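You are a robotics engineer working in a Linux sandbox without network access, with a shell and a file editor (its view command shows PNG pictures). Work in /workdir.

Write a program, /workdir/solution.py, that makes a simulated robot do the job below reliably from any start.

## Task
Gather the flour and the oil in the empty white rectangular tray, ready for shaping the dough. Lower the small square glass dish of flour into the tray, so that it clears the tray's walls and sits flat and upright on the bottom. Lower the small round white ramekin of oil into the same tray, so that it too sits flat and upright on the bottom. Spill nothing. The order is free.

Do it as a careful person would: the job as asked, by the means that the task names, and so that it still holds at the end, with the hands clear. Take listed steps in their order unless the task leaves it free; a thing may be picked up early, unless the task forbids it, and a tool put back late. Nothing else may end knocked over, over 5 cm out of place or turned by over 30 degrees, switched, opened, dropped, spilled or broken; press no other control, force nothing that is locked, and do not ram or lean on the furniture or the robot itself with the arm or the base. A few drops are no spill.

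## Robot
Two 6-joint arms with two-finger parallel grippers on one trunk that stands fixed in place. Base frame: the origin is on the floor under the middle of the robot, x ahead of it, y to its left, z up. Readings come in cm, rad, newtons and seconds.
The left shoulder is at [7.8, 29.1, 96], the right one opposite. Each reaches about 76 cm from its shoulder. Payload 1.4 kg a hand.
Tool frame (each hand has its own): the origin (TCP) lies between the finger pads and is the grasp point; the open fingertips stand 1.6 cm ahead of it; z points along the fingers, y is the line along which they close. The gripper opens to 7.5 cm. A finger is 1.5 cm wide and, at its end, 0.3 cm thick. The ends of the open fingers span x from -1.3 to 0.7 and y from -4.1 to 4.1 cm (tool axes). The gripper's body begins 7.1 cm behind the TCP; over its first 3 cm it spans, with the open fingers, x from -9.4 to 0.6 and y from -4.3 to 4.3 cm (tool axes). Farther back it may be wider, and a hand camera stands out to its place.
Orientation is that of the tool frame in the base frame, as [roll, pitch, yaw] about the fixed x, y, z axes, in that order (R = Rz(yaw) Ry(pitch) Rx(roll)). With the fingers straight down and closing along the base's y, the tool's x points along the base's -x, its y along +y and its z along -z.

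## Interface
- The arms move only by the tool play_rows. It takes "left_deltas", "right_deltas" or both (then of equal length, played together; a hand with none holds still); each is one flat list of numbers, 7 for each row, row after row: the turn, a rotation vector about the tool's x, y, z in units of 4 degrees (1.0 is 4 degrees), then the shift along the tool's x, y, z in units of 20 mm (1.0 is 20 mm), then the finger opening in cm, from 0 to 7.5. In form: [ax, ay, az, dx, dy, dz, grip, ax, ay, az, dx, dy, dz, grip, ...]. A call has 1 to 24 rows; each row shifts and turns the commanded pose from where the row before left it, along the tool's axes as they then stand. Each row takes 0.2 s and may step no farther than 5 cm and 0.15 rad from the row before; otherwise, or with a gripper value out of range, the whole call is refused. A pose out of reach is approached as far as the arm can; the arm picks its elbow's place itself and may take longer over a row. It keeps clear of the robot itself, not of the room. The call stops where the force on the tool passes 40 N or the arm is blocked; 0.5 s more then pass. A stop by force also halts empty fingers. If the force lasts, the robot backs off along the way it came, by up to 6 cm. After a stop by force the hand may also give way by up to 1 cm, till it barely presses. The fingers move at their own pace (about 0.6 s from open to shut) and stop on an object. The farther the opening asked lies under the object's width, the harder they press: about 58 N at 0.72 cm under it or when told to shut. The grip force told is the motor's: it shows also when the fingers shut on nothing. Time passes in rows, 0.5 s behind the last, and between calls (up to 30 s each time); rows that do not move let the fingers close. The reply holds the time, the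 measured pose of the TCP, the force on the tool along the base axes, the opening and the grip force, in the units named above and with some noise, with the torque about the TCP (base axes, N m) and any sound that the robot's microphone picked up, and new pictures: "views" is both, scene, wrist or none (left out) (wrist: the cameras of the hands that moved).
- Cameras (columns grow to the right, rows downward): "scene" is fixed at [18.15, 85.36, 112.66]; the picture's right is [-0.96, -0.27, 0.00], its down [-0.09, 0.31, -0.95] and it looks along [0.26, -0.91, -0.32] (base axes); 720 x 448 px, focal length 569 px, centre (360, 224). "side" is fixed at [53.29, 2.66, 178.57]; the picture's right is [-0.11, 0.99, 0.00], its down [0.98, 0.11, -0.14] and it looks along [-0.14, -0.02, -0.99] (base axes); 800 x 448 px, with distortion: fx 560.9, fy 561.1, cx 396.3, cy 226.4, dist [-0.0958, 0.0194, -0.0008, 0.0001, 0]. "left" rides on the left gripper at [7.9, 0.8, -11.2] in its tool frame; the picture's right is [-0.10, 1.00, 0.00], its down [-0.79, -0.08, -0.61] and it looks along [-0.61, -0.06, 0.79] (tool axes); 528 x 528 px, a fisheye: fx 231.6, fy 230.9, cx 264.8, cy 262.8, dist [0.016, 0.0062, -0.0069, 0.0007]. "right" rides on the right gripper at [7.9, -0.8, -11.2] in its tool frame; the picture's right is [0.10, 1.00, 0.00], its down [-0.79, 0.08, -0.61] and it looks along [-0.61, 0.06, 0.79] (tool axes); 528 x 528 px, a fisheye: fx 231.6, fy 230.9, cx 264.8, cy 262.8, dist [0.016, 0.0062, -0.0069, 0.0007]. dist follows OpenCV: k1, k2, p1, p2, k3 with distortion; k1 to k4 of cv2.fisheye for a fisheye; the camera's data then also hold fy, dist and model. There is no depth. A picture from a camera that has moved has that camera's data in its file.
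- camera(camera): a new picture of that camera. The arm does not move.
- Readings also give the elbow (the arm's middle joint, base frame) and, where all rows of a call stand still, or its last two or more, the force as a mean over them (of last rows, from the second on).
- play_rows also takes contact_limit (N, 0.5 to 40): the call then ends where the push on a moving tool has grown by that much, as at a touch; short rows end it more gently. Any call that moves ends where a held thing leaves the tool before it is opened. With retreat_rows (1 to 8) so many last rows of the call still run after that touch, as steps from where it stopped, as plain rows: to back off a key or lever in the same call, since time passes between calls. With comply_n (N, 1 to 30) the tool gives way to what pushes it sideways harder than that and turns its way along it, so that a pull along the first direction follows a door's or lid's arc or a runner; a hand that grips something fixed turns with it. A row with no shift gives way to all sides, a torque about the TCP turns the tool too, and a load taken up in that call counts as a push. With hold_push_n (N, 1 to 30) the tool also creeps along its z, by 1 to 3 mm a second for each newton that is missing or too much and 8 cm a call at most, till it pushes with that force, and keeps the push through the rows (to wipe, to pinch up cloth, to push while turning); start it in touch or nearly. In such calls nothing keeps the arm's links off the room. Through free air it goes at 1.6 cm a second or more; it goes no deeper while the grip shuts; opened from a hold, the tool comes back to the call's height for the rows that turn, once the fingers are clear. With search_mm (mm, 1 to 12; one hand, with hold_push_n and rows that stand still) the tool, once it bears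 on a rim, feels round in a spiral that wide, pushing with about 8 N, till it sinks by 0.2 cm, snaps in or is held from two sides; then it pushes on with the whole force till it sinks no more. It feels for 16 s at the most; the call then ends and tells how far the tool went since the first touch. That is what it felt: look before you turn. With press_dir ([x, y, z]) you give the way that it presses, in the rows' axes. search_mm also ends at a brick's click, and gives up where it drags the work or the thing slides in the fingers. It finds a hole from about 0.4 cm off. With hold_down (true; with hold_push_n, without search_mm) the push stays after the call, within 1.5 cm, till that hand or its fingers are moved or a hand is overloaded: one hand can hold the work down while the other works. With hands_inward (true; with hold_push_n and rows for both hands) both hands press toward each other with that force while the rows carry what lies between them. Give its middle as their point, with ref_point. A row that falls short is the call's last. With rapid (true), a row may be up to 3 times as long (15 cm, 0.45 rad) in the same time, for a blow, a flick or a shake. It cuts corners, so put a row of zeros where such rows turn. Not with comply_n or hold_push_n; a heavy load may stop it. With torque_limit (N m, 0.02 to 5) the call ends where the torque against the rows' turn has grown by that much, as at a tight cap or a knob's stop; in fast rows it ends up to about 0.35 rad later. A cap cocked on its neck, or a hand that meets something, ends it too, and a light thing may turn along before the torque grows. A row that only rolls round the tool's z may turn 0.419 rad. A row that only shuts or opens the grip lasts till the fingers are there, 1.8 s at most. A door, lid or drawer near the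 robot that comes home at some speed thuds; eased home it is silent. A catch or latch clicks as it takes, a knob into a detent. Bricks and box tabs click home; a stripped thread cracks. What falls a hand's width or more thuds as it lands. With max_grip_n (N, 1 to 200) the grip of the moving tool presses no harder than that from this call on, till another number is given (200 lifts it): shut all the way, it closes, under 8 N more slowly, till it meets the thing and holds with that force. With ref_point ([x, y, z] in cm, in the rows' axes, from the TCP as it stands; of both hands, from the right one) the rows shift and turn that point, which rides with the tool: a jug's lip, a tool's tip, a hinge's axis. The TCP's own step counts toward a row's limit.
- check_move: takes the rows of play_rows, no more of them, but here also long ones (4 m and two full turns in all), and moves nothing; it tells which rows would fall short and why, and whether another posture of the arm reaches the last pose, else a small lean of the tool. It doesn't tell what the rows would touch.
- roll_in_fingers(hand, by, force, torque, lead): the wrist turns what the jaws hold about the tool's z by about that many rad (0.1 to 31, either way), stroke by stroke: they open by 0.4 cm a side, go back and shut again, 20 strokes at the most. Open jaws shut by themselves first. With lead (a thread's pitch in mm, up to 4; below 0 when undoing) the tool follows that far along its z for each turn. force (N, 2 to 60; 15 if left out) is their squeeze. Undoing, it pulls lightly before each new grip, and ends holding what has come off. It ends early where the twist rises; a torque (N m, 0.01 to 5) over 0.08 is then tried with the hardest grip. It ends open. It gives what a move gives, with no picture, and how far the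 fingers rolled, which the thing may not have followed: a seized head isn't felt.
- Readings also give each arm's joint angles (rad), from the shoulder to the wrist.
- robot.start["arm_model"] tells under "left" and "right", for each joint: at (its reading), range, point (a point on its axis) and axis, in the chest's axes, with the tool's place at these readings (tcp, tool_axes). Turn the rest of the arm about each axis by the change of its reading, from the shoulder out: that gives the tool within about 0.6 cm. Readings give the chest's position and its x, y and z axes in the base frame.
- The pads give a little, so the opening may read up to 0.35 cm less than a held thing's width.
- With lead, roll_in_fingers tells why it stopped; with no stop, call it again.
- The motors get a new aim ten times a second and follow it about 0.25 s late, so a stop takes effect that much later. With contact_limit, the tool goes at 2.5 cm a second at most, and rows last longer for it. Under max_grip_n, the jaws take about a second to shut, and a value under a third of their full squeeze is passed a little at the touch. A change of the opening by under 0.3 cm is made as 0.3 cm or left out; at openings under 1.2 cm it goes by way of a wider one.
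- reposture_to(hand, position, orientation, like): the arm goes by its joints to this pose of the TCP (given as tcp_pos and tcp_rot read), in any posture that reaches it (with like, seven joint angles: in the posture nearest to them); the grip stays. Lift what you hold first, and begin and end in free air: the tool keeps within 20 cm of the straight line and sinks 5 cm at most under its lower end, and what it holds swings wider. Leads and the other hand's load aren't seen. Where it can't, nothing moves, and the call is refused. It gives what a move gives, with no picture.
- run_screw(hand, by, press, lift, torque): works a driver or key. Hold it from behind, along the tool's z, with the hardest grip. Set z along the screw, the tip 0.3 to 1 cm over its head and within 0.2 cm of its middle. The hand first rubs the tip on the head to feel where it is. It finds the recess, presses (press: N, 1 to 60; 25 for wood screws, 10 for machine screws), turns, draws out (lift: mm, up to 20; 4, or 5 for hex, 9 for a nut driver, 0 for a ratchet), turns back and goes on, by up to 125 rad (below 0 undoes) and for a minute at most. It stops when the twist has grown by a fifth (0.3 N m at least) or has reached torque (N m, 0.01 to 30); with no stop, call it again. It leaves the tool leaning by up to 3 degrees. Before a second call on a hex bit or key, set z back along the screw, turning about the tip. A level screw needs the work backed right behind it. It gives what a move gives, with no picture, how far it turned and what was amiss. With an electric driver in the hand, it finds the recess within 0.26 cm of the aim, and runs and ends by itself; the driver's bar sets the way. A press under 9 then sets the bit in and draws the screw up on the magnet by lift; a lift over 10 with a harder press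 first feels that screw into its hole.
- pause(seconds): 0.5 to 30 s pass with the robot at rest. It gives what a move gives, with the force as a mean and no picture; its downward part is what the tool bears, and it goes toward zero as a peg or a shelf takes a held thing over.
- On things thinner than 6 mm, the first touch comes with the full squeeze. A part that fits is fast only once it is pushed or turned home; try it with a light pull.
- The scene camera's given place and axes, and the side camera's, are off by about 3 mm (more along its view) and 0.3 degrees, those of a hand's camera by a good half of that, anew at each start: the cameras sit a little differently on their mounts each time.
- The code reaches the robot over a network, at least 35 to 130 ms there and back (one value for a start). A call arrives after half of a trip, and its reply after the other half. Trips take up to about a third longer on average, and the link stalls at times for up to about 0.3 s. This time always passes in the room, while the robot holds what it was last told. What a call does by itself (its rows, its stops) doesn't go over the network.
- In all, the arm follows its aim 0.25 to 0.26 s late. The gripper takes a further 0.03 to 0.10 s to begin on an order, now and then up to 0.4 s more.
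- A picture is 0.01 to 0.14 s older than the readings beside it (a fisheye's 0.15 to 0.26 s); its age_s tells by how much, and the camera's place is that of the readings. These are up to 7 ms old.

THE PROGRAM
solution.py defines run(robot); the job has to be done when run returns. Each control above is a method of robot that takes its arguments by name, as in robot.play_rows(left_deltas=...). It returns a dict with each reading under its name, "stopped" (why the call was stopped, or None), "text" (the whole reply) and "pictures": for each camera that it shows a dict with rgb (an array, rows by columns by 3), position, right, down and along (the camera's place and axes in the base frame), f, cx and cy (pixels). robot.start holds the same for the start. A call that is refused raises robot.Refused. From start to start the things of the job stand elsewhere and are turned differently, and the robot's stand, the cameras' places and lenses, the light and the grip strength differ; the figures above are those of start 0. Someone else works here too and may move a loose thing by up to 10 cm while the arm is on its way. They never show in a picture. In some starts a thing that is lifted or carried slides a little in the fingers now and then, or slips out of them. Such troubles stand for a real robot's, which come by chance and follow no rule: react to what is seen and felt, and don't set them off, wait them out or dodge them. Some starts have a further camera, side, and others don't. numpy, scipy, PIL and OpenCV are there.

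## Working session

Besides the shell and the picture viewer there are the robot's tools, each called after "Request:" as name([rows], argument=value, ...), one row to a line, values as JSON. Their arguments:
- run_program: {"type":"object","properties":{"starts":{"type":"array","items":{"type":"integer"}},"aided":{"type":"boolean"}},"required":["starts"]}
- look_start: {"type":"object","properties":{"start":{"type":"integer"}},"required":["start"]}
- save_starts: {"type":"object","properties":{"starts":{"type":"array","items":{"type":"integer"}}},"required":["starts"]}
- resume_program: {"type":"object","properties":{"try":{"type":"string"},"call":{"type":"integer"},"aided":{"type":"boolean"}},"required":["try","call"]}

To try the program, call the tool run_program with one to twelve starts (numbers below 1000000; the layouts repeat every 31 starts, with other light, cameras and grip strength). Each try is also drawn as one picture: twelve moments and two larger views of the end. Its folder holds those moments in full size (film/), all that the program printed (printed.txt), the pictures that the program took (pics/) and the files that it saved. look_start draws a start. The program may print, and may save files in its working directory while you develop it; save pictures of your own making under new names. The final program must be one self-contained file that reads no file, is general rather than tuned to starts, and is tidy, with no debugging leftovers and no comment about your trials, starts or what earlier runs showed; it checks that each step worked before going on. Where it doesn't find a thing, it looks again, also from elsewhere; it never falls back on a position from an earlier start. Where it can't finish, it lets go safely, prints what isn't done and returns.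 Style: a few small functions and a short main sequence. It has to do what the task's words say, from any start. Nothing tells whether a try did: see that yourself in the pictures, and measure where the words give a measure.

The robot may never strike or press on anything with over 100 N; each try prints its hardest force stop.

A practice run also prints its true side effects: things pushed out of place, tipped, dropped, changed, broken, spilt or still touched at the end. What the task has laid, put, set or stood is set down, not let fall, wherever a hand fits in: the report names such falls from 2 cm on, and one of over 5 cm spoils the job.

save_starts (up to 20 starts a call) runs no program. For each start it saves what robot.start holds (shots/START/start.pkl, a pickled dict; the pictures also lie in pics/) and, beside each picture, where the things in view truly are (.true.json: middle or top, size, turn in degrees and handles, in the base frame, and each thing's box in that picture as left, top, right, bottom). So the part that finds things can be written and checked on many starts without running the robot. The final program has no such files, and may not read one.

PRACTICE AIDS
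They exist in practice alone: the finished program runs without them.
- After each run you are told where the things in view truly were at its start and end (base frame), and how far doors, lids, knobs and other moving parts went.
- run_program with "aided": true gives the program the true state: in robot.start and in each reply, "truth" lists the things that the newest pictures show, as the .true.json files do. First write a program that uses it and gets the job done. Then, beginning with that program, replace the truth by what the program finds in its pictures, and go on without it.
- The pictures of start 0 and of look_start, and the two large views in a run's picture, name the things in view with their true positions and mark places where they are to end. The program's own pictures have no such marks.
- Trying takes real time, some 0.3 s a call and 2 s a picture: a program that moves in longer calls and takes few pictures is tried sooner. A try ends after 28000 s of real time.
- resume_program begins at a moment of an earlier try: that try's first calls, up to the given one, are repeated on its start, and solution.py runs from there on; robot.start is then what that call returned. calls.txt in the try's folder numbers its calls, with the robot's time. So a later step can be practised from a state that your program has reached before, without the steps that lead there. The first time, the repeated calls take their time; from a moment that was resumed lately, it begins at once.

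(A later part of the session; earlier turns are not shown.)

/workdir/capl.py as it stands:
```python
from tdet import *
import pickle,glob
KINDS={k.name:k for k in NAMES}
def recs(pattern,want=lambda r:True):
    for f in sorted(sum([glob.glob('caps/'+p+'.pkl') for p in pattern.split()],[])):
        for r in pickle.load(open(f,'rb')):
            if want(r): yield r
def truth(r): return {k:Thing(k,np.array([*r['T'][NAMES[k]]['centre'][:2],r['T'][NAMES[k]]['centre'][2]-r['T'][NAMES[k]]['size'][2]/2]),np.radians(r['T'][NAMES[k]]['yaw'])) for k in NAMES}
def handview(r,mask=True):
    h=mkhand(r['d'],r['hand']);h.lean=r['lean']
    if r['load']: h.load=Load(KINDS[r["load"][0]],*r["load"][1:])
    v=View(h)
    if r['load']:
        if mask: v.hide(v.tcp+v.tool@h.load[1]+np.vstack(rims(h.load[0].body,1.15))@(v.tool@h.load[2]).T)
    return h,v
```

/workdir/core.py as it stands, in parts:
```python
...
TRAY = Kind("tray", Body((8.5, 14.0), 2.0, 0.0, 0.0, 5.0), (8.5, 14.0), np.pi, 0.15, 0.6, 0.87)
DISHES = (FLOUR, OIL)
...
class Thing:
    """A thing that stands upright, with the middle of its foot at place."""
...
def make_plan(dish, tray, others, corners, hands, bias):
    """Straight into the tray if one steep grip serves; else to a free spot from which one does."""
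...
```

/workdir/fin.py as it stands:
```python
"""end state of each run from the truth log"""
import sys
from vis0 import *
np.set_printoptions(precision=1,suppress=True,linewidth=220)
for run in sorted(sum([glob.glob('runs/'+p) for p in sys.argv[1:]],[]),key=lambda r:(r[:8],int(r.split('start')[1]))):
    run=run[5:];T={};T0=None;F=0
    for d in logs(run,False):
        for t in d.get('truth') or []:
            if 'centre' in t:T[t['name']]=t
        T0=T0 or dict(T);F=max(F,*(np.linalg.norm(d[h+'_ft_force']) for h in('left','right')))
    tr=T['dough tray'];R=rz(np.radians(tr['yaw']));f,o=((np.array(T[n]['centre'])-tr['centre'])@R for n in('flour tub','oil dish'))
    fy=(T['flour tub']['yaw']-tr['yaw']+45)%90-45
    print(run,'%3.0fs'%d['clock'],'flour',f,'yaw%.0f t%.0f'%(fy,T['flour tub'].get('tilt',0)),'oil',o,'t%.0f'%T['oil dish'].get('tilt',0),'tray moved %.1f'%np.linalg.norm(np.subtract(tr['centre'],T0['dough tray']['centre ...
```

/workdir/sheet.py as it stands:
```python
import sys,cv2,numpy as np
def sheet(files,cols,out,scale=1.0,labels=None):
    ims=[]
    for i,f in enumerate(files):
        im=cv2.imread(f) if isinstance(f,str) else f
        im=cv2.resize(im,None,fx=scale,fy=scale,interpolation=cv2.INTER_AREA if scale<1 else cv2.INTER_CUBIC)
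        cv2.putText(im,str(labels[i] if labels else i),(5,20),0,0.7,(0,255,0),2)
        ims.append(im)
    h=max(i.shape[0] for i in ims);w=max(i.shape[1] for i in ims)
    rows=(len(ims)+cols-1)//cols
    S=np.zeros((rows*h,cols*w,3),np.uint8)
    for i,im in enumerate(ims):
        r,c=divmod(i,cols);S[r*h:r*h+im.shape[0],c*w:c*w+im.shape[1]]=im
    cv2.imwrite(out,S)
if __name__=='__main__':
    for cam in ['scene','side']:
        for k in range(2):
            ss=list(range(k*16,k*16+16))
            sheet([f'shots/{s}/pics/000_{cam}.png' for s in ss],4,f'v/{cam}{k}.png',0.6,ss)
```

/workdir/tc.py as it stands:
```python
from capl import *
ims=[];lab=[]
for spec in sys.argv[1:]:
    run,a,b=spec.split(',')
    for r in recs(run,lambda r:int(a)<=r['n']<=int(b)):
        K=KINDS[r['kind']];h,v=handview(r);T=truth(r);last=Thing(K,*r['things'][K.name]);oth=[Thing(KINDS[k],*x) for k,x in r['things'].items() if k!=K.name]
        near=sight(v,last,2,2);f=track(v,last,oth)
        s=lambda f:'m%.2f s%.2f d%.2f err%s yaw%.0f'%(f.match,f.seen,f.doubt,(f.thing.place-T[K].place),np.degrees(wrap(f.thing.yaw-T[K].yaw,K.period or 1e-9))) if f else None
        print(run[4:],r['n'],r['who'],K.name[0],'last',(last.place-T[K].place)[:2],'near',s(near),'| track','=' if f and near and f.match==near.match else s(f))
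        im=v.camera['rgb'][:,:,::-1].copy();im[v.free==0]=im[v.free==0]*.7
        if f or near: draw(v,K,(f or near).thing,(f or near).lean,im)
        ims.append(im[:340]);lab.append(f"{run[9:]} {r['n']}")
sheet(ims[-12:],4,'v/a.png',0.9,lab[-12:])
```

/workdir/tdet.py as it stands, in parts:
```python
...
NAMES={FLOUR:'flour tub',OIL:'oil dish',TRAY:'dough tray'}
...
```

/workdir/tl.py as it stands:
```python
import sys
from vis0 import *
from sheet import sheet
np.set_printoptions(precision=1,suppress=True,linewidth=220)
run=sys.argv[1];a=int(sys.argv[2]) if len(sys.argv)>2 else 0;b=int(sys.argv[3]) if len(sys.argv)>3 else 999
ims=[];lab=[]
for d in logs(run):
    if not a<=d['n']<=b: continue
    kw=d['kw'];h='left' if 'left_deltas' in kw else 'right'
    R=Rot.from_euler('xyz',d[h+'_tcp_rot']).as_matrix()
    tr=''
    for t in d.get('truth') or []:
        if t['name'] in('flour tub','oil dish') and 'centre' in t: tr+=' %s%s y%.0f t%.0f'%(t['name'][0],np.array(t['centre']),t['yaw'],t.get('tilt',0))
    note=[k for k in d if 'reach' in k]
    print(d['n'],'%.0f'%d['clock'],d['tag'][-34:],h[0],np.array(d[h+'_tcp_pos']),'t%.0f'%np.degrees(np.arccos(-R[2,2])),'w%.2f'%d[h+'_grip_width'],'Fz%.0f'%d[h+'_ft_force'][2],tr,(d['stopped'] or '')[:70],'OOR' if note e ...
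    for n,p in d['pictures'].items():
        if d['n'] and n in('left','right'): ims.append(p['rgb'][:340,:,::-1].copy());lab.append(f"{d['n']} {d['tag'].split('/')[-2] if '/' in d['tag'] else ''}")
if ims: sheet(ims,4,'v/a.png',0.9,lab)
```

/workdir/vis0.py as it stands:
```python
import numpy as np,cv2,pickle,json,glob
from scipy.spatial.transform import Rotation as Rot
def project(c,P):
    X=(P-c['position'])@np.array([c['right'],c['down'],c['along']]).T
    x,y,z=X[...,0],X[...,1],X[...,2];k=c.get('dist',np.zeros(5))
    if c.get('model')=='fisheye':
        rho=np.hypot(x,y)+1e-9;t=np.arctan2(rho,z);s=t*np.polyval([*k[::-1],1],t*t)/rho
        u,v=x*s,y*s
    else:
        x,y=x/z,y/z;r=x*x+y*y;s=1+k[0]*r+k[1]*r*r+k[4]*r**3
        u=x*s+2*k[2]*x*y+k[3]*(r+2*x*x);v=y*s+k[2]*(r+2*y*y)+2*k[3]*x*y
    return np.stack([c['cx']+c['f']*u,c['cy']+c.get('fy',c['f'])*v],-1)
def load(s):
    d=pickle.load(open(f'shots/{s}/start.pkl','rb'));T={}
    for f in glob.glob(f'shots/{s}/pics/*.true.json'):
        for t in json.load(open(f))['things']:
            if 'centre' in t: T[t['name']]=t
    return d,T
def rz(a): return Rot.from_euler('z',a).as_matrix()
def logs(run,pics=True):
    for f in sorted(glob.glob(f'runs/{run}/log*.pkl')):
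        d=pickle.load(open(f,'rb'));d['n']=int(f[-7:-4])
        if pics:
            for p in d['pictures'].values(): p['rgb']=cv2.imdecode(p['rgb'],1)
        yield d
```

Request:
run_program(starts=[27,31,33,36,37,38,39,101,102,103,104,105], aided=true)

```text
start 27: the program ran to its end; ended at 131 s after 75 calls; force stops 0; side effects: none; picture: runs/014_start27/film.png
truly, at the start (base frame, cm): flour tub middle [51.6, 4.4, 78.6], turned -172.0 degrees; dough tray top [37.1, 15.9, 76.4], turned -45.0 degrees; oil dish middle [59.2, -12.4, 78.3], turned -82.0 degrees; dough tray middle [37.1, 15.9, 78.5], turned -45.0 degrees; mozzarella piece middle [58.4, 23.9, 79.4], turned -35.0 degrees; mozzarella piece middle [60.3, 22.3, 79.5], turned -42.0 degrees; mozzarella piece middle [57.5, 27.2, 79.0], turned -55.0 degrees; mozzarella piece middle [59.8, 25.5, 79.1], turned -47.0 degrees; mozzarella piece middle [60.6, 23.8, 77.8], turned -43.0 degrees; mozzarella piece middle [59.9, 26.7, 77.8], turned -59.0 degrees; mozzarella piece middle [62.5, 25.3, 80.1], turned -11.0 degrees; mozzarella piece middle [62.4, 22.1, 78.4], turned -53.0 degrees; mozzarella piece middle [64.0, 22.8, 80.5], turned -44.0 degrees; square bowl middle [61.5, 28.3, 80.4], turned -45.0 degrees; mozzarella crumb middle [57.5, 32.9, 77.3], turned -30.0 degrees; mozzarella crumb middle [59.4, 29.3, 76.9], turned -43.0 degrees
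truly, at the end (base frame, cm): flour tub middle [32.7, 12.1, 79.0], turned -135.0 degrees; dough tray top [37.1, 15.9, 76.4], turned -45.0 degrees; oil dish middle [40.3, 19.6, 78.7], turned -62.0 degrees; flowered plate middle [47.3, 42.7, 76.9], turned -45.0 degrees; wooden spoon middle [21.2, 63.6, 76.8], turned -49.0 degrees; bottle cap middle [61.0, 56.8, 106.1], turned 59.0 degrees; pastry brush middle [13.4, 60.1, 76.6], turned -40.0 degrees; pepper mill middle [37.5, 71.4, 85.0], turned -45.0 degrees; flour spoon middle [25.8, 69.6, 76.9], turned -42.0 degrees; olive oil bottle middle [61.0, 56.8, 91.3], turned 59.0 degrees; dough tray middle [37.1, 15.9, 78.5], turned -45.0 degrees; basil sprig middle [57.0, 39.6, 78.6], turned -52.0 degrees; mozzarella crumb middle [57.5, 32.9, 77.3], turned -30.0 degrees; cheese crumb middle [56.9, 52.8, 76.2], turned -45.0 degrees; mozzarella piece middle [57.5, 27.2, 79.0], turned -55.0 degrees; salt shaker middle [33.9, 77.8, 80.4], turned -45.0 degrees

start 31: the program ran to its end; ended at 165 s after 98 calls; force stops 0; side effects: none; picture: runs/014_start31/film.png
truly, at the start (base frame, cm): flour tub middle [47.2, 6.8, 78.6], turned -31.0 degrees; dough tray top [49.1, 27.7, 76.4], turned 101.0 degrees; oil dish middle [58.7, -22.1, 78.3], turned 6.0 degrees; dough tray middle [49.1, 27.7, 78.5], turned 101.0 degrees
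truly, at the end (base frame, cm): flour tub middle [54.7, 28.7, 79.0], turned 11.0 degrees; dough tray top [49.1, 27.7, 76.4], turned 101.0 degrees; oil dish middle [42.2, 26.9, 78.7], turned 44.0 degrees; dough tray middle [49.1, 27.7, 78.5], turned 101.0 degrees; pizza pan middle [54.0, -58.0, 76.9], turned -90.0 degrees
truly, parts that move: oven power switch turns from 0 (shut) to 90 (open) degrees: 0 at the start, 0 to 0 on the way, 0 at the end; oven door turns from 0 (shut) to 88 (open) degrees: 0 at the start, 0 to 0 on the way, 0 at the end

start 33: the program ran to its end; ended at 280 s after 167 calls; force stops 0; side effects: none; picture: runs/014_start33/film.png
truly, at the start (base frame, cm): flour tub middle [49.3, -3.2, 78.6], turned 178.0 degrees; dough tray top [33.9, 13.0, 76.4], turned 129.0 degrees; oil dish middle [73.3, -6.0, 78.3], turned 35.0 degrees; dough tray middle [33.9, 13.0, 78.5], turned 129.0 degrees; mozzarella piece middle [62.0, 20.3, 79.4], turned -35.0 degrees; mozzarella piece middle [61.1, 23.7, 79.0], turned -55.0 degrees; mozzarella piece middle [63.8, 18.8, 79.5], turned -42.0 degrees
truly, at the end (base frame, cm): flour tub middle [29.6, 9.3, 79.0], turned 132.0 degrees; dough tray top [33.5, 13.4, 76.4], turned 131.0 degrees; oil dish middle [38.2, 17.6, 78.7], turned 32.0 degrees; wooden spoon middle [24.7, 60.1, 76.8], turned -49.0 degrees; pastry brush middle [16.9, 56.6, 76.6], turned -40.0 degrees; pepper mill middle [41.0, 67.9, 85.0], turned -45.0 degrees; flour spoon middle [29.3, 66.1, 76.9], turned -42.0 degrees; flowered plate middle [50.8, 39.2, 76.9], turned -45.0 degrees; bottle cap middle [64.6, 53.3, 106.1], turned 59.0 degrees; salt shaker middle [37.4, 74.3, 80.4], turned -45.0 degrees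; olive oil bottle middle [64.6, 53.3, 91.3], turned 59.0 degrees; dough tray middle [33.5, 13.4, 78.5], turned 131.0 degrees; basil sprig middle [60.5, 36.1, 78.6], turned -52.0 degrees
Setback: the flour dish has slid in the fingers.
Setback: the ramekin has left the fingers.
Setback: the ramekin is not where it was.

start 36: the program ran to its end; ended at 174 s after 101 calls; force stops 0; side effects: none; picture: runs/014_start36/film.png
truly, at the start (base frame, cm): flour tub middle [56.4, 11.7, 78.6], turned 166.0 degrees; dough tray top [33.4, 23.8, 76.4], turned -57.0 degrees; oil dish middle [67.7, -3.8, 78.3], turned -159.0 degrees; dough tray middle [33.4, 23.8, 78.5], turned -57.0 degrees; flowered plate middle [50.8, 46.2, 76.9], turned -45.0 degrees; mozzarella piece middle [62.0, 27.4, 79.4], turned -35.0 degrees; mozzarella piece middle [61.1, 30.7, 79.0], turned -55.0 degrees; mozzarella piece middle [63.8, 25.8, 79.5], turned -42.0 degrees; mozzarella piece middle [63.3, 29.1, 79.1], turned -47.0 degrees; mozzarella piece middle [63.5, 30.3, 77.8], turned -59.0 degrees; square bowl middle [65.0, 31.8, 80.4], turned -45.0 degrees; mozzarella piece middle [66.0, 28.8, 80.1], turned -11.0 degrees; mozzarella piece middle [65.9, 25.6, 78.4], turned -53.0 degrees; mozzarella piece middle [67.5, 26.3, 80.5], turned -44.0 degrees; mozzarella piece middle [66.8, 31.5, 77.4], turned -45.0 degrees; basil sprig middle [60.5, 43.1, 78.6], turned -52.0 degrees
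truly, at the end (base frame, cm): flour tub middle [38.6, 26.6, 79.0], turned -147.0 degrees; dough tray top [33.5, 23.8, 76.4], turned -57.0 degrees; oil dish middle [28.8, 20.3, 78.7], turned -178.0 degrees; dough tray middle [33.5, 23.8, 78.5], turned -57.0 degrees; pastry brush middle [17.0, 63.6, 76.6], turned -40.0 degrees; wooden spoon middle [24.7, 67.2, 76.8], turned -49.0 degrees; flowered plate middle [50.8, 46.2, 76.9], turned -45.0 degrees; bottle cap middle [64.6, 60.3, 106.1], turned 59.0 degrees; flour spoon middle [29.3, 73.2, 76.9], turned -42.0 degrees; pepper mill middle [41.0, 75.0, 85.0], turned -45.0 degrees; olive oil bottle middle [64.6, 60.3, 91.3], turned 59.0 degrees; basil sprig middle [60.5, 43.1, 78.6], turned -52.0 degrees; mozzarella piece middle [61.1, 30.7, 79.0], turned -55.0 degrees

start 37: the program ran to its end; ended at 129 s after 76 calls; force stops 0; side effects: none; picture: runs/014_start37/film.png
truly, at the start (base frame, cm): flour tub middle [46.5, -43.8, 78.6], turned 12.0 degrees; dough tray top [42.1, -7.4, 76.4], turned 152.0 degrees; oil dish middle [47.7, -57.9, 78.3], turned -20.0 degrees; dough tray middle [42.1, -7.4, 78.5], turned 152.0 degrees
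truly, at the end (base frame, cm): flour tub middle [44.7, -2.5, 79.0], turned 62.0 degrees; dough tray top [42.1, -7.4, 76.4], turned 152.0 degrees; oil dish middle [39.0, -13.0, 78.7], turned 23.0 degrees; mozzarella piece middle [63.4, -31.9, 79.5], turned -87.0 degrees

start 38: the program ran to its end; ended at 317 s after 177 calls; force stops 0; side effects: none; picture: runs/014_start38/film.png
truly, at the start (base frame, cm): flour tub middle [53.7, -9.5, 78.6], turned -169.0 degrees; dough tray top [36.7, 10.4, 76.4], turned -120.0 degrees; oil dish middle [74.5, -8.8, 78.3], turned 81.0 degrees; dough tray middle [36.7, 10.4, 78.5], turned -120.0 degrees; mozzarella piece middle [65.5, 16.8, 79.4], turned -35.0 degrees; mozzarella piece middle [64.6, 20.2, 79.0], turned -55.0 degrees; mozzarella piece middle [67.4, 15.2, 79.5], turned -42.0 degrees; flowered plate middle [54.3, 35.6, 76.9], turned -45.0 degrees; mozzarella piece middle [66.8, 18.5, 79.1], turned -47.0 degrees; mozzarella piece middle [67.0, 19.7, 77.8], turned -59.0 degrees; mozzarella piece middle [69.6, 18.2, 80.1], turned -11.0 degrees; square bowl middle [68.5, 21.2, 80.4], turned -45.0 degrees; mozzarella piece middle [69.4, 15.0, 78.4], turned -53.0 degrees; mozzarella piece middle [71.1, 15.7, 80.5], turned -44.0 degrees; mozzarella piece middle [70.1, 18.8, 78.6], turned -39.0 degrees; mozzarella piece middle [70.3, 20.9, 77.4], turned -45.0 degrees
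truly, at the end (base frame, cm): flour tub middle [41.7, 7.9, 79.0], turned -119.0 degrees; dough tray top [36.7, 10.4, 76.4], turned -120.0 degrees; oil dish middle [30.9, 14.3, 78.7], turned 116.0 degrees; pastry brush middle [20.5, 53.0, 76.6], turned -40.0 degrees; wooden spoon middle [28.3, 56.6, 76.8], turned -49.0 degrees; pepper mill middle [44.5, 64.4, 85.0], turned -45.0 degrees; flour spoon middle [32.9, 62.6, 76.9], turned -42.0 degrees; salt shaker middle [41.0, 70.7, 80.4], turned -45.0 degrees; bottle cap middle [68.1, 49.7, 106.1], turned 59.0 degrees; flowered plate middle [54.3, 35.6, 76.9], turned -45.0 degrees; olive oil bottle middle [68.1, 49.7, 91.3], turned 59.0 degrees
Setback: the flour dish has slid in the fingers.
Setback: the flour dish has slid in the fingers.
Setback: the flour dish has left the fingers.

start 39: the program ran to its end; ended at 137 s after 80 calls; force stops 0; side effects: none; picture: runs/014_start39/film.png
truly, at the start (base frame, cm): flour tub middle [48.9, -7.1, 78.6], turned 159.0 degrees; dough tray top [36.7, 15.9, 76.4], turned -155.0 degrees; oil dish middle [66.5, -18.4, 78.3], turned -149.0 degrees; dough tray middle [36.7, 15.9, 78.5], turned -155.0 degrees; mozzarella piece middle [65.5, 16.8, 79.4], turned -35.0 degrees; mozzarella piece middle [64.6, 20.2, 79.0], turned -55.0 degrees; flowered plate middle [54.3, 35.6, 76.9], turned -45.0 degrees; mozzarella piece middle [67.4, 15.2, 79.5], turned -42.0 degrees; mozzarella piece middle [66.8, 18.5, 79.1], turned -47.0 degrees; mozzarella piece middle [67.7, 16.7, 77.8], turned -43.0 degrees; mozzarella piece middle [67.0, 19.7, 77.8], turned -59.0 degrees; mozzarella crumb middle [66.5, 22.3, 76.9], turned -43.0 degrees; mozzarella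 piece middle [69.6, 18.2, 80.1], turned -11.0 degrees; square bowl middle [68.5, 21.2, 80.4], turned -45.0 degrees; mozzarella piece middle [69.4, 15.0, 78.4], turned -53.0 degrees; mozzarella piece middle [71.1, 15.7, 80.5], turned -44.0 degrees
truly, at the end (base frame, cm): flour tub middle [39.4, 11.0, 79.0], turned -155.0 degrees; dough tray top [36.7, 15.9, 76.4], turned -155.0 degrees; oil dish middle [33.3, 22.9, 78.7], turned -116.0 degrees; wooden spoon middle [28.3, 56.6, 76.8], turned -49.0 degrees; pastry brush middle [20.5, 53.0, 76.6], turned -40.0 degrees; pepper mill middle [44.5, 64.4, 85.0], turned -45.0 degrees; flour spoon middle [32.9, 62.6, 76.9], turned -42.0 degrees; bottle cap middle [68.1, 49.7, 106.1], turned 59.0 degrees; flowered plate middle [54.3, 35.6, 76.9], turned -45.0 degrees; dough tray middle [36.7, 15.9, 78.5], turned -155.0 degrees; olive oil bottle middle [68.1, 49.7, 91.3], turned 59.0 degrees

start 101: the program ran to its end; ended at 136 s after 77 calls; force stops 0; side effects: none; picture: runs/014_start101/film.png
truly, at the start (base frame, cm): flour tub middle [48.9, -7.1, 78.6], turned 159.0 degrees; dough tray top [36.7, 15.9, 76.4], turned -155.0 degrees; oil dish middle [66.5, -18.4, 78.3], turned -149.0 degrees; dough tray middle [36.7, 15.9, 78.5], turned -155.0 degrees
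truly, at the end (base frame, cm): flour tub middle [39.3, 11.2, 79.0], turned -155.0 degrees; dough tray top [36.7, 15.9, 76.4], turned -155.0 degrees; oil dish middle [33.3, 23.2, 78.7], turned -126.0 degrees; wooden spoon middle [28.3, 56.6, 76.8], turned -49.0 degrees; pastry brush middle [20.5, 53.0, 76.6], turned -40.0 degrees; pepper mill middle [44.5, 64.4, 85.0], turned -45.0 degrees; flour spoon middle [32.9, 62.6, 76.9], turned -42.0 degrees; bottle cap middle [68.1, 49.7, 106.1], turned 59.0 degrees; flowered plate middle [54.3, 35.6, 76.9], turned -45.0 degrees; dough tray middle [36.7, 15.9, 78.5], turned -155.0 degrees; olive oil bottle middle [68.1, 49.7, 91.3], turned 59.0 degrees

start 102: the program ran to its end; ended at 227 s after 132 calls; force stops 0; side effects: none; picture: runs/014_start102/film.png
truly, at the start (base frame, cm): flour tub middle [46.0, -5.4, 78.6], turned -45.0 degrees; dough tray top [31.6, 17.4, 76.4], turned 37.0 degrees; oil dish middle [68.9, -11.0, 78.3], turned 48.0 degrees; dough tray middle [31.6, 17.4, 78.5], turned 37.0 degrees; mozzarella piece middle [62.0, 20.3, 79.4], turned -35.0 degrees; mozzarella piece middle [61.1, 23.7, 79.0], turned -55.0 degrees; mozzarella piece middle [63.8, 18.7, 79.5], turned -42.0 degrees; mozzarella piece middle [63.3, 22.0, 79.1], turned -47.0 degrees; flowered plate middle [50.8, 39.2, 76.9], turned -45.0 degrees; mozzarella piece middle [63.5, 23.2, 77.8], turned -59.0 degrees; mozzarella piece middle [66.0, 21.8, 80.1], turned -11.0 degrees; square bowl middle [65.0, 24.7, 80.4], turned -45.0 degrees; mozzarella piece middle [65.9, 18.5, 78.4], turned -53.0 degrees; mozzarella piece middle [67.5, 19.2, 80.5], turned -44.0 degrees; mozzarella piece middle [66.5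, 22.3, 78.6], turned -39.0 degrees; mozzarella piece middle [66.8, 24.4, 77.4], turned -45.0 degrees
truly, at the end (base frame, cm): flour tub middle [36.0, 12.7, 79.0], turned -54.0 degrees; dough tray top [31.6, 17.4, 76.4], turned 37.0 degrees; oil dish middle [27.8, 23.2, 78.7], turned 81.0 degrees; wooden spoon middle [24.7, 60.1, 76.8], turned -49.0 degrees; pastry brush middle [17.0, 56.6, 76.6], turned -40.0 degrees; pepper mill middle [41.0, 67.9, 85.0], turned -45.0 degrees; flour spoon middle [29.3, 66.1, 76.9], turned -42.0 degrees; flowered plate middle [50.8, 39.2, 76.9], turned -45.0 degrees; bottle cap middle [64.6, 53.2, 106.1], turned 59.0 degrees; dough tray middle [31.6, 17.4, 78.5], turned 37.0 degrees; salt shaker middle [37.5, 74.2, 80.4], turned -45.0 degrees; olive oil bottle middle [64.6, 53.2, 91.3], turned 59.0 degrees; basil sprig middle [60.5, 36.0, 78.6], turned -52.0 degrees
Setback: the ramekin has left the fingers.

start 103: the program ran to its end; ended at 244 s after 125 calls; force stops 0; side effects: none; picture: runs/014_start103/film.png
truly, at the start (base frame, cm): flour tub middle [54.2, 0.7, 78.6], turned -92.0 degrees; dough tray top [35.1, 17.3, 76.4], turned 43.0 degrees; oil dish middle [74.7, -4.1, 78.3], turned -138.0 degrees; dough tray middle [35.1, 17.3, 78.5], turned 43.0 degrees; mozzarella piece middle [62.0, 20.3, 79.4], turned -35.0 degrees; mozzarella piece middle [61.1, 23.7, 79.0], turned -55.0 degrees; flowered plate middle [50.8, 39.2, 76.9], turned -45.0 degrees; mozzarella piece middle [63.8, 18.8, 79.5], turned -42.0 degrees; mozzarella piece middle [63.3, 22.0, 79.1], turned -47.0 degrees; mozzarella piece middle [63.5, 23.2, 77.8], turned -59.0 degrees; mozzarella piece middle [66.0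, 21.8, 80.1], turned -11.0 degrees; square bowl middle [65.0, 24.8, 80.4], turned -45.0 degrees; mozzarella piece middle [65.9, 18.6, 78.4], turned -53.0 degrees; mozzarella piece middle [67.5, 19.3, 80.5], turned -44.0 degrees; mozzarella piece middle [66.8, 24.5, 77.4], turned -45.0 degrees; mozzarella piece middle [69.7, 20.5, 79.8], turned -46.0 degrees
truly, at the end (base frame, cm): flour tub middle [39.1, 13.6, 79.0], turned -47.0 degrees; dough tray top [35.1, 17.3, 76.4], turned 43.0 degrees; oil dish middle [30.7, 23.3, 78.7], turned -126.0 degrees; wooden spoon middle [24.7, 60.1, 76.8], turned -49.0 degrees; pastry brush middle [16.9, 56.6, 76.6], turned -40.0 degrees; pepper mill middle [41.0, 67.9, 85.0], turned -45.0 degrees; flour spoon middle [29.3, 66.1, 76.9], turned -42.0 degrees; flowered plate middle [50.8, 39.2, 76.9], turned -45.0 degrees; bottle cap middle [64.6, 53.3, 106.1], turned 59.0 degrees; dough tray middle [35.1, 17.3, 78.5], turned 43.0 degrees; olive oil bottle middle [64.6, 53.3, 91.3], turned 59.0 degrees; basil sprig middle [60.5, 36.1, 78.6], turned -52.0 degrees
Setback: no grip reaches the ramekin.
Setback: no grip reaches the ramekin.
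Setback: no grip reaches the ramekin.
Setback: no grip reaches the ramekin.

start 104: the program ran to its end; ended at 144 s after 80 calls; force stops 0; side effects: none; picture: runs/014_start104/film.png
truly, at the start (base frame, cm): flour tub middle [55.6, -2.1, 78.6], turned 39.0 degrees; dough tray top [38.0, 17.2, 76.4], turned -151.0 degrees; oil dish middle [63.6, -16.2, 78.3], turned 101.0 degrees; dough tray middle [38.0, 17.2, 78.5], turned -151.0 degrees; mozzarella piece middle [62.0, 20.3, 79.4], turned -35.0 degrees; mozzarella piece middle [61.1, 23.7, 79.0], turned -55.0 degrees; flowered plate middle [50.8, 39.2, 76.9], turned -45.0 degrees; mozzarella piece middle [63.8, 18.8, 79.5], turned -42.0 degrees; mozzarella piece middle [63.3, 22.0, 79.1], turned -47.0 degrees; mozzarella piece middle [63.5, 23.2, 77.8], turned -59.0 degrees; mozzarella piece middle [66.0, 21.8, 80.1], turned -11.0 degrees; square bowl middle [65.0, 24.8, 80.4], turned -45.0 degrees; mozzarella piece middle [65.9, 18.6, 78.4], turned -53.0 degrees; mozzarella piece middle [67.5, 19.3, 80.5], turned -44.0 degrees; mozzarella piece middle [66.8, 24.5, 77.4], turned -45.0 degrees; basil sprig middle [60.5, 36.1, 78.6], turned -52.0 degrees
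truly, at the end (base frame, cm): flour tub middle [41.2, 13.4, 79.0], turned 31.0 degrees; dough tray top [38.0, 17.2, 76.4], turned -151.0 degrees; oil dish middle [34.2, 24.2, 78.7], turned 146.0 degrees; wooden spoon middle [24.7, 60.1, 76.8], turned -49.0 degrees; pastry brush middle [16.9, 56.6, 76.6], turned -40.0 degrees; pepper mill middle [41.0, 67.9, 85.0], turned -45.0 degrees; flour spoon middle [29.3, 66.1, 76.9], turned -42.0 degrees; flowered plate middle [50.8, 39.2, 76.9], turned -45.0 degrees; bottle cap middle [64.6, 53.3, 106.1], turned 59.0 degrees; dough tray middle [38.0, 17.2, 78.5], turned -151.0 degrees; salt shaker middle [37.4, 74.3, 80.4], turned -45.0 degrees; olive oil bottle middle [64.6, 53.3, 91.3], turned 59.0 degrees; basil sprig middle [60.5, 36.1, 78.6], turned -52.0 degrees

start 105: the program ran to its end; ended at 236 s after 133 calls; force stops 0; side effects: none; picture: runs/014_start105/film.png
truly, at the start (base frame, cm): flour tub middle [59.7, -0.8, 78.6], turned 113.0 degrees; dough tray top [40.8, 16.3, 76.4], turned 49.0 degrees; oil dish middle [72.3, -18.5, 78.3], turned 70.0 degrees; dough tray middle [40.8, 16.3, 78.5], turned 49.0 degrees; mozzarella piece middle [62.0, 20.3, 79.4], turned -35.0 degrees; mozzarella piece middle [61.1, 23.7, 79.0], turned -55.0 degrees; mozzarella piece middle [63.8, 18.7, 79.5], turned -42.0 degrees; mozzarella piece middle [63.3, 22.0, 79.1], turned -47.0 degrees; mozzarella piece middle [63.5, 23.2, 77.8], turned -59.0 degrees; mozzarella piece middle [66.0, 21.8, 80.1], turned -11.0 degrees; flowered plate middle [50.8, 39.2, 76.9], turned -45.0 degrees; mozzarella piece middle [65.9, 18.5, 78.4], turned -53.0 degrees; square bowl middle [65.0, 24.7, 80.4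], turned -45.0 degrees; mozzarella piece middle [67.5, 19.2, 80.5], turned -44.0 degrees; mozzarella piece middle [69.7, 20.5, 79.8], turned -46.0 degrees; mozzarella piece middle [69.3, 24.1, 79.5], turned -61.0 degrees
truly, at the end (base frame, cm): flour tub middle [45.7, 12.2, 79.0], turned 137.0 degrees; dough tray top [40.8, 16.3, 76.4], turned 49.0 degrees; oil dish middle [35.7, 21.0, 78.7], turned 121.0 degrees; wooden spoon middle [24.7, 60.1, 76.8], turned -49.0 degrees; pastry brush middle [17.0, 56.6, 76.6], turned -40.0 degrees; pepper mill middle [41.0, 67.9, 85.0], turned -45.0 degrees; flour spoon middle [29.3, 66.1, 76.9], turned -42.0 degrees; flowered plate middle [50.8, 39.2, 76.9], turned -45.0 degrees; bottle cap middle [64.6, 53.2, 106.1], turned 59.0 degrees; olive oil bottle middle [64.6, 53.2, 91.3], turned 59.0 degrees; dough tray middle [40.8, 16.3, 78.5], turned 49.0 degrees; basil sprig middle [60.5, 36.0, 78.6], turned -52.0 degrees
Setback: the ramekin has slid in the fingers.
```

```bash
cd /workdir && export OMP_NUM_THREADS=1 OPENBLAS_NUM_THREADS=1; python fin.py '014*' | cut -c1-100; python grips.py '014_start33' '014_start38' '014_start10[235]'; python grips.py '014*' | grep moved; python cap.py '014*' >/dev/null
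```

```text
014_start27 131s flour [-0.4 -5.8  0.5] yaw0 t0 oil [-0.4  4.9  0.2] t0 tray moved 0.0 F15 | 
014_start31 165s flour [-0.1 -5.7  0.5] yaw0 t0 oil [0.5 6.9 0.2] t0 tray moved 0.0 F14 | 
014_start33 280s flour [-0.5  5.6  0.5] yaw1 t0 oil [ 0.1 -6.3  0.2] t0 tray moved 0.6 F14 | the flo
014_start36 174s flour [0.4 5.8 0.5] yaw0 t0 oil [ 0.4 -5.8  0.2] t0 tray moved 0.1 F14 | 
014_start37 129s flour [ 0.  -5.5  0.5] yaw0 t0 oil [0.1 6.4 0.2] t0 tray moved 0.0 F11 | 
014_start38 317s flour [-0.3  5.6  0.5] yaw1 t0 oil [-0.5 -7.   0.2] t0 tray moved 0.0 F15 | the flo
014_start39 137s flour [-0.4  5.6  0.5] yaw0 t0 oil [ 0.1 -7.8  0.2] t0 tray moved 0.0 F14 | 
014_start101 136s flour [-0.4  5.4  0.5] yaw0 t0 oil [-0.  -8.1  0.2] t0 tray moved 0.0 F12 | 
014_start102 227s flour [ 0.7 -6.4  0.5] yaw-1 t0 oil [0.5 6.9 0.2] t0 tray moved 0.0 F15 | the rame
014_start103 244s flour [ 0.4 -5.4  0.5] yaw0 t0 oil [0.9 7.4 0.2] t0 tray moved 0.0 F17 | no grip r
014_start104 144s flour [-1.   4.9  0.5] yaw2 t0 oil [-0.1 -8.   0.2] t0 tray moved 0.0 F16 | 
014_start105 236s flour [ 0.1 -6.4  0.5] yaw-2 t0 oil [0.2 6.9 0.2] t0 tray moved 0.0 F14 | the rame
start102 fl c16 w0.61>0.57 F52 z80.3 t27 push0.0 | down c32 +24s h0.6>0.6 maxtilt5 jump0.3 end[36.  12.7 79. ] t0
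start102 or c52 w0.68>0.65 F52 z81.0 t48 push0.4 | down c63 +16s h0.2>0.3 maxtilt3 jump0.5 end[58.2 -8.6 78.3] t0
start102 or c83 w0.49>0.49 F52 z80.8 t32 push0.3 | SLIP c87 +6s h2.0>3.4 maxtilt4 jump0.1 end[55.4 -6.7 78.3] t0
start102 or c107 w0.61>0.53 F52 z80.5 t31 push0.3 | down c125 +28s h0.5>1.3 maxtilt4 jump0.3 end[27.8 23.2 78.7] t0
start103 fr c15 w0.63>0.69 F56 z80.0 t23 push0.2 | down c31 +24s h0.4>1.3 maxtilt6 jump0.4 end[39.1 13.6 79. ] t0
start103 or c72 w0.66>0.61 F55 z80.2 t66 push0.8 | down c86 +23s h0.5>0.5 maxtilt8 jump0.3 end[55.4 -1.2 78.3] t0
start103 or c101 w0.61>0.60 F55 z79.7 t28 push0.4 | down c118 +28s h0.5>1.8 maxtilt3 jump0.3 end[30.7 23.3 78.7] t0
start105 fl c16 w0.56>0.56 F54 z80.0 t36 push0.1 | down c33 +24s h0.5>1.0 maxtilt5 jump0.2 end[45.6 12.1 79. ] t0
start105 or c49 w0.72>0.48 F54 z80.2 t49 push0.6 | down c57 +12s h0.1>1.5 maxtilt2 jump1.5 end[ 72.7 -18.4  78.3] t0
start105 or c79 w0.64>0.52 F54 z80.8 t49 push0.4 | down c90 +19s h0.0>0.7 maxtilt3 jump0.6 end[60.9 -5.8 78.3] t0
start105 or c107 w0.64>0.64 F53 z80.3 t34 push0.5 | down c126 +31s h0.4>1.2 maxtilt4 jump0.2 end[35.7 21.  78.7] t0
start33 fr c17 w0.62>0.67 F55 z80.4 t21 push0.1 | down c32 +22s h0.0>1.8 maxtilt25 jump4.0 end[49.5 -3.1 78.6] t0
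start33 fl c52 w0.59>0.57 F55 z80.0 t24 push0.1 | down c69 +27s h0.4>0.2 maxtilt4 jump0.4 end[29.9  9.2 79. ] t0
start33 or c89 w0.63>0.59 F55 z81.4 t60 push0.5 | down c102 +20s h0.3>0.5 maxtilt4 jump0.4 end[55.4  2.6 78.3] t0
start33 ol c118 w0.56>0.56 F55 z80.3 t28 push0.4 | SLIP c124 +10s h7.6>10.1 maxtilt4 jump0.1 end[52.2 10.8 78.3] t0
start33 ol c146 w0.49>0.45 F55 z80.4 t23 push0.5 | down c161 +23s h0.4>0.6 maxtilt3 jump0.4 end[38.2 17.6 78.7] t0
start38 fr c18 w0.57>0.69 F54 z79.9 t27 push0.1 | down c26 +13s h0.3>2.2 maxtilt8 jump2.5 end[54.2 -9.5 78.6] t0
start38 fr c43 w0.63>0.66 F54 z80.4 t31 push0.2 | down c50 +10s h0.1>1.3 maxtilt5 jump1.8 end[54.8 -9.5 78.6] t0
start38 fr c68 w0.60>0.63 F54 z80.0 t29 push0.0 | SLIP c73 +8s h1.5>10.1 maxtilt4 jump0.3 end[ 56.1 -11.5  78.6] t0
start38 fr c92 w0.57>0.57 F54 z79.9 t30 push0.3 | down c110 +28s h0.4>1.2 maxtilt3 jump0.3 end[41.6  8.  79. ] t0
start38 or c128 w0.66>0.63 F54 z81.4 t65 push0.7 | down c139 +18s h0.7>0.3 maxtilt11 jump0.5 end[58.6 -8.6 78.3] t0
start38 or c154 w0.60>0.60 F54 z80.5 t28 push0.2 | down c170 +26s h0.5>0.8 maxtilt4 jump0.2 end[30.9 14.3 78.7] t0
```

```bash
cd /workdir && export OMP_NUM_THREADS=1 OPENBLAS_NUM_THREADS=1; python t14.py '013* 014*' | cut -c1-140; cp v/a.png v/b.png; python tl.py 014_start103 36 88 | cut -c1-150 | grep -v park; python tc.py 014_start103,36,72 014_start33,125,140 | cut -c1-170
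```

```text
013_start0 84 r l e [-0.4  3.2  0.4] ahead-2.7 side-1.7 t24 m0.95 d0.93 s0.43 eye h20.9
013_start31 86 none
014_start101 64 r r e [ 0.2 -1.3 -0.5] ahead0.5 side1.2 t39 m0.91 d0.45 s0.41 eye h16.5
014_start27 62 r r e [-0.2 -1.7  0.2] ahead-1.7 side-0.3 t33 m0.91 d1.00 s0.39 eye h18.0
50 mean [ 0.02  0.07 -0.08 -0.09  0.06 27.92  0.94  0.39  0.49] sd [0.29 0.68 0.41 0.57 0.46 6.97 0.07 0.3  0.13]
36 64 attempt/survey/hover/move l [ 31.   19.3 108.7] t19 w7.50 Fz2  f[39.1 13.6 79. ] y-47 t0 o[74.7 -4.1 78.3] y-138 t0   
37 65 attempt/survey/look l [ 31.   19.3 108.7] t19 w7.50 Fz-0  f[39.1 13.6 79. ] y-47 t0 o[74.7 -4.1 78.3] y-138 t0   
39 71 attempt/survey/hover/move r [ 47.2 -14.9 108.8] t27 w2.38 Fz3  f[39.1 13.6 79. ] y-47 t0 o[74.7 -4.1 78.3] y-138 t0   
40 72 attempt/survey/look r [ 47.2 -14.9 108.8] t27 w2.38 Fz2  f[39.1 13.6 79. ] y-47 t0 o[74.7 -4.1 78.3] y-138 t0   
42 79 attempt/survey/hover/move l [ 30.9  19.1 108.4] t20 w7.50 Fz-6  f[39.1 13.6 79. ] y-47 t0 o[74.7 -4.1 78.3] y-138 t0   
43 80 attempt/survey/look l [ 30.9  19.  108.4] t20 w7.50 Fz-4  f[39.1 13.6 79. ] y-47 t0 o[74.7 -4.1 78.3] y-138 t0   
45 86 attempt/survey/hover/move r [ 46.8 -14.4 108.7] t27 w2.38 Fz-6  f[39.1 13.6 79. ] y-47 t0 o[74.7 -4.1 78.3] y-138 t0   
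46 87 attempt/survey/look r [ 46.8 -14.4 108.7] t27 w2.38 Fz-2  f[39.1 13.6 79. ] y-47 t0 o[74.7 -4.1 78.3] y-138 t0   
48 93 attempt/survey/hover/move l [ 30.8  18.9 108.5] t20 w7.50 Fz-6  f[39.1 13.6 79. ] y-47 t0 o[74.7 -4.1 78.3] y-138 t0   
49 94 attempt/survey/look l [ 30.8  18.9 108.6] t20 w7.50 Fz-5  f[39.1 13.6 79. ] y-47 t0 o[74.7 -4.1 78.3] y-138 t0   
51 100 attempt/survey/hover/move r [ 47.  -14.6 108.7] t26 w2.38 Fz-5  f[39.1 13.6 79. ] y-47 t0 o[74.7 -4.1 78.3] y-138 t0   
52 101 attempt/survey/look r [ 47.  -14.5 108.6] t26 w2.38 Fz-4  f[39.1 13.6 79. ] y-47 t0 o[74.7 -4.1 78.3] y-138 t0   
54 108 attempt/survey/hover/move l [ 30.6  18.9 108.5] t20 w7.50 Fz-6  f[39.1 13.6 79. ] y-47 t0 o[74.7 -4.1 78.3] y-138 t0   
55 109 attempt/survey/look l [ 30.6  18.9 108.5] t20 w7.50 Fz-3  f[39.1 13.6 79. ] y-47 t0 o[74.7 -4.1 78.3] y-138 t0   
57 115 attempt/survey/hover/move r [ 46.9 -14.3 108.8] t27 w2.38 Fz2  f[39.1 13.6 79. ] y-47 t0 o[74.7 -4.1 78.3] y-138 t0   
58 116 attempt/survey/look r [ 46.9 -14.3 108.8] t27 w2.38 Fz-1  f[39.1 13.6 79. ] y-47 t0 o[74.7 -4.1 78.3] y-138 t0   
60 123 attempt/survey/hover/move l [ 30.9  18.8 108.6] t20 w7.50 Fz-6  f[39.1 13.6 79. ] y-47 t0 o[74.7 -4.1 78.3] y-138 t0   
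61 123 attempt/survey/look l [ 30.9  18.8 108.6] t20 w7.50 Fz-2  f[39.1 13.6 79. ] y-47 t0 o[74.7 -4.1 78.3] y-138 t0   
63 130 attempt/survey/hover/move r [ 47.1 -14.3 108.5] t26 w2.38 Fz4  f[39.1 13.6 79. ] y-47 t0 o[74.7 -4.1 78.3] y-138 t0   
64 131 attempt/survey/look r [ 47.1 -14.3 108.5] t26 w2.38 Fz-2  f[39.1 13.6 79. ] y-47 t0 o[74.7 -4.1 78.3] y-138 t0   
65 135 attempt/shift/approach/move r [66.7 -2.2 92.8] t62 w3.19 Fz0  f[39.1 13.6 79. ] y-47 t0 o[74.7 -4.1 78.3] y-138 t0   
66 136 attempt/shift/approach/look r [66.7 -2.2 92.8] t62 w3.19 Fz-0  f[39.1 13.6 79. ] y-47 t0 o[74.7 -4.1 78.3] y-138 t0   
67 139 attempt/shift/take/move r [72.2 -1.5 85. ] t66 w3.19 Fz1  f[39.1 13.6 79. ] y-47 t0 o[74.7 -4.1 78.3] y-138 t0   
68 140 attempt/shift/take/look r [72.2 -1.5 85. ] t66 w3.19 Fz2  f[39.1 13.6 79. ] y-47 t0 o[74.7 -4.1 78.3] y-138 t0   
69 141 attempt/shift/take/move r [72.2 -1.6 82.7] t66 w3.19 Fz3  f[39.1 13.6 79. ] y-47 t0 o[74.7 -4.1 78.3] y-138 t0   
70 143 attempt/shift/take/move r [72.  -1.7 79.9] t65 w3.19 Fz4  f[39.1 13.6 79. ] y-47 t0 o[74.7 -4.1 78.3] y-138 t0   
71 143 attempt/shift/take/look r [72.  -1.7 79.9] t65 w3.19 Fz2  f[39.1 13.6 79. ] y-47 t0 o[74.7 -4.1 78.3] y-138 t0   
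72 145 attempt/shift/take/grip r [72.3 -1.8 80.2] t66 w0.66 Fz4  f[39.1 13.6 79. ] y-47 t0 o[74.4 -4.8 78.5] y-150 t4   
73 147 attempt/shift/carry_low/bring/move r [71.5 -1.9 80.4] t66 w0.66 Fz-5  f[39.1 13.6 79. ] y-47 t0 o[73.6 -5.  78.5] y-150 t3   
74 148 attempt/shift/carry_low/bring/move r [71.1 -2.1 80.5] t64 w0.66 Fz-4  f[39.1 13.6 79. ] y-47 t0 o[73.  -5.  78.4] y-150 t2   
75 150 attempt/shift/carry_low/bring/move r [71.4 -2.  81.5] t65 w0.66 Fz-5  f[39.1 13.6 79. ] y-47 t0 o[73.2 -5.  79.4] y-151 t2   
76 151 attempt/shift/carry_low/bring/move r [72.  -1.9 82.8] t67 w0.66 Fz-4  f[39.1 13.6 79. ] y-47 t0 o[73.9 -4.8 80.8] y-150 t4   
77 152 pt/shift/carry_low/check_load/look r [72.  -1.8 83. ] t67 w0.66 Fz-6  f[39.1 13.6 79. ] y-47 t0 o[73.9 -4.8 80.9] y-150 t4   
78 154 t/shift/carry_low/glide/bring/move r [66.  -1.1 84.1] t69 w0.66 Fz-6  f[39.1 13.6 79. ] y-47 t0 o[68.2 -4.3 82.2] y-151 t6   
79 155 pt/shift/carry_low/check_load/look r [66.  -1.1 84.1] t69 w0.66 Fz-4  f[39.1 13.6 79. ] y-47 t0 o[68.2 -4.3 82.2] y-151 t6   
80 158 t/shift/carry_low/glide/bring/move r [59.1  0.3 83.8] t68 w0.66 Fz-4  f[39.1 13.6 79. ] y-47 t0 o[61.3 -2.8 82. ] y-150 t5   
81 158 pt/shift/carry_low/check_load/look r [59.1  0.3 83.8] t67 w0.66 Fz-4  f[39.1 13.6 79. ] y-47 t0 o[61.3 -2.8 82. ] y-150 t5   
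82 160 t/shift/carry_low/glide/bring/move r [52.7  1.3 83.8] t68 w0.66 Fz-6  f[39.1 13.6 79. ] y-47 t0 o[54.9 -1.8 82. ] y-150 t5   
83 162 attempt/shift/set_down/bring/move r [52.9  1.4 82.4] t69 w0.66 Fz2  f[39.1 13.6 79. ] y-47 t0 o[55.1 -1.6 80.7] y-151 t6   
84 164 attempt/shift/set_down/bring/move r [52.7  1.4 80.8] t69 w0.61 Fz6  f[39.1 13.6 79. ] y-47 t0 o[55.1 -1.5 78.9] y-148 t8   
85 165 attempt/shift/set_down/bring/move r [52.9  1.4 80.7] t68 w0.61 Fz7  f[39.1 13.6 79. ] y-47 t0 o[55.2 -1.4 78.8] y-148 t8   
86 168 attempt/shift/let_go/grip r [52.9  1.4 80.8] t68 w2.40 Fz1  f[39.1 13.6 79. ] y-47 t0 o[55.4 -1.2 78.3] y-148 t0   
87 170 attempt/shift/let_go/move r [53.2  1.7 83.5] t70 w2.40 Fz-3  f[39.1 13.6 79. ] y-47 t0 o[55.4 -1.2 78.3] y-148 t0   
88 172 attempt/shift/let_go/move r [51.2  0.3 91.9] t69 w2.40 Fz-2  f[39.1 13.6 79. ] y-47 t0 o[55.4 -1.2 78.3] y-148 t0   
start103 66 approach t last [-0.6 -0.8] near None | track None
start103 66 approach r last [-0.4  0.7] near m0.97 s1.00 d0.17 err[ 0.6 -0.2 -0.1] yaw-0 | track m1.00 s1.00 d0.17 err[ 0.6 -0.2 -0.1] yaw-0
start103 68 take r last [ 0.6 -0.2] near m0.94 s1.00 d0.15 err[ 0.7 -0.1 -0.2] yaw-0 | track m0.97 s1.00 d0.15 err[ 0.7 -0.1 -0.2] yaw-0
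start103 71 take r last [ 0.7 -0.1] near m0.75 s0.91 d0.24 err[ 0.7 -0.2 -0.2] yaw-0 | track m0.78 s0.91 d0.24 err[ 0.7 -0.2 -0.2] yaw-0
start33 132 approach t last [-0.7 -0.5] near m0.86 s0.50 d0.31 err[-0.1 -0.3  0.3] yaw0 | track m0.89 s0.50 d0.31 err[-0.1 -0.3  0.3] yaw0
start33 132 approach r last [-4.   0.6] near m0.57 s1.00 d0.16 err[-3.   1.1  0.6] yaw0 | track None
start33 140 approach t last [-1.  -0.7] near m0.86 s0.49 d0.32 err[-0.2 -0.4  0.3] yaw0 | track m0.89 s0.49 d0.32 err[-0.2 -0.4  0.3] yaw0
start33 140 approach r last [-3.8  0.3] near m0.75 s1.00 d0.19 err[-0.8  0.   0.4] yaw-0 | track m0.78 s1.00 d0.19 err[-0.8  0.   0.4] yaw-0
```

View /workdir/v/a.png

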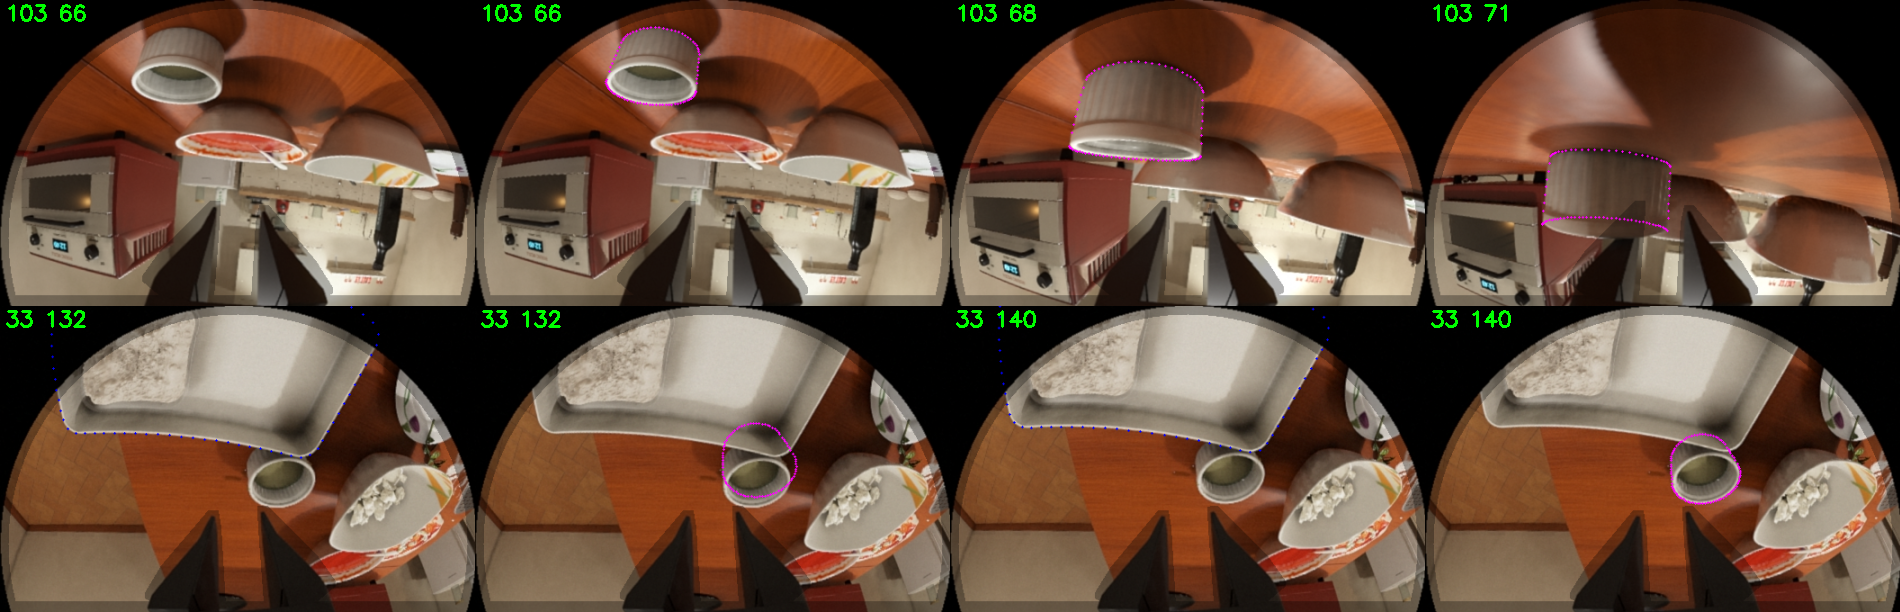

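```bash
cd /workdir && cat > t18.py <<'E'
from tdet import *
import sys
class H:
    def __init__(s,n): s.name=n
hands=[H('left'),H('right')]
rng=np.random.default_rng(1);bad={};tl={}
for s in range(31):
    d,T=load(s)
    th={k:Thing(k,np.array([*T[NAMES[k]]['centre'][:2],76.]),np.radians(T[NAMES[k]]['yaw'])) for k in NAMES}
    corners=np.array([t.place*[1,1,0] for t in th.values()])
    for push in(0,1,2,3):
        t=dict(th)
        for K in DISHES:
            out=t[K].place[:2]-[6,-30];dish=replace(t[K],place=t[K].place+push*np.r_[out/np.linalg.norm(out),0])
            oth=[x for k,x in t.items() if k is not K]
            try:
                p=make_plan(dish,t[TRAY],oth,corners,hands,[])
                if not p.final:
                    dish=p.goal;p2=make_plan(dish,t[TRAY],oth,corners,hands,[]);assert p2.final,(s,K.name)
                    if p.tilt>1.1: tl.setdefault(push,[]).append(s)
                    p=p2
                t[K]=p.goal
            except Trouble as e: bad.setdefault(push,[]).append((s,K.name[0]));break
print('fail',bad);print('tilt66',tl)
E
export OMP_NUM_THREADS=1 OPENBLAS_NUM_THREADS=1; time python t18.py
```

```text
fail {2: [(10, 'r')], 3: [(10, 'r'), (14, 'r')]}
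tilt66 {2: [2, 7, 14], 3: [2, 7, 15, 17], 1: [10]}
real	0m20.724s
user	0m20.174s
sys	0m0.272s
```

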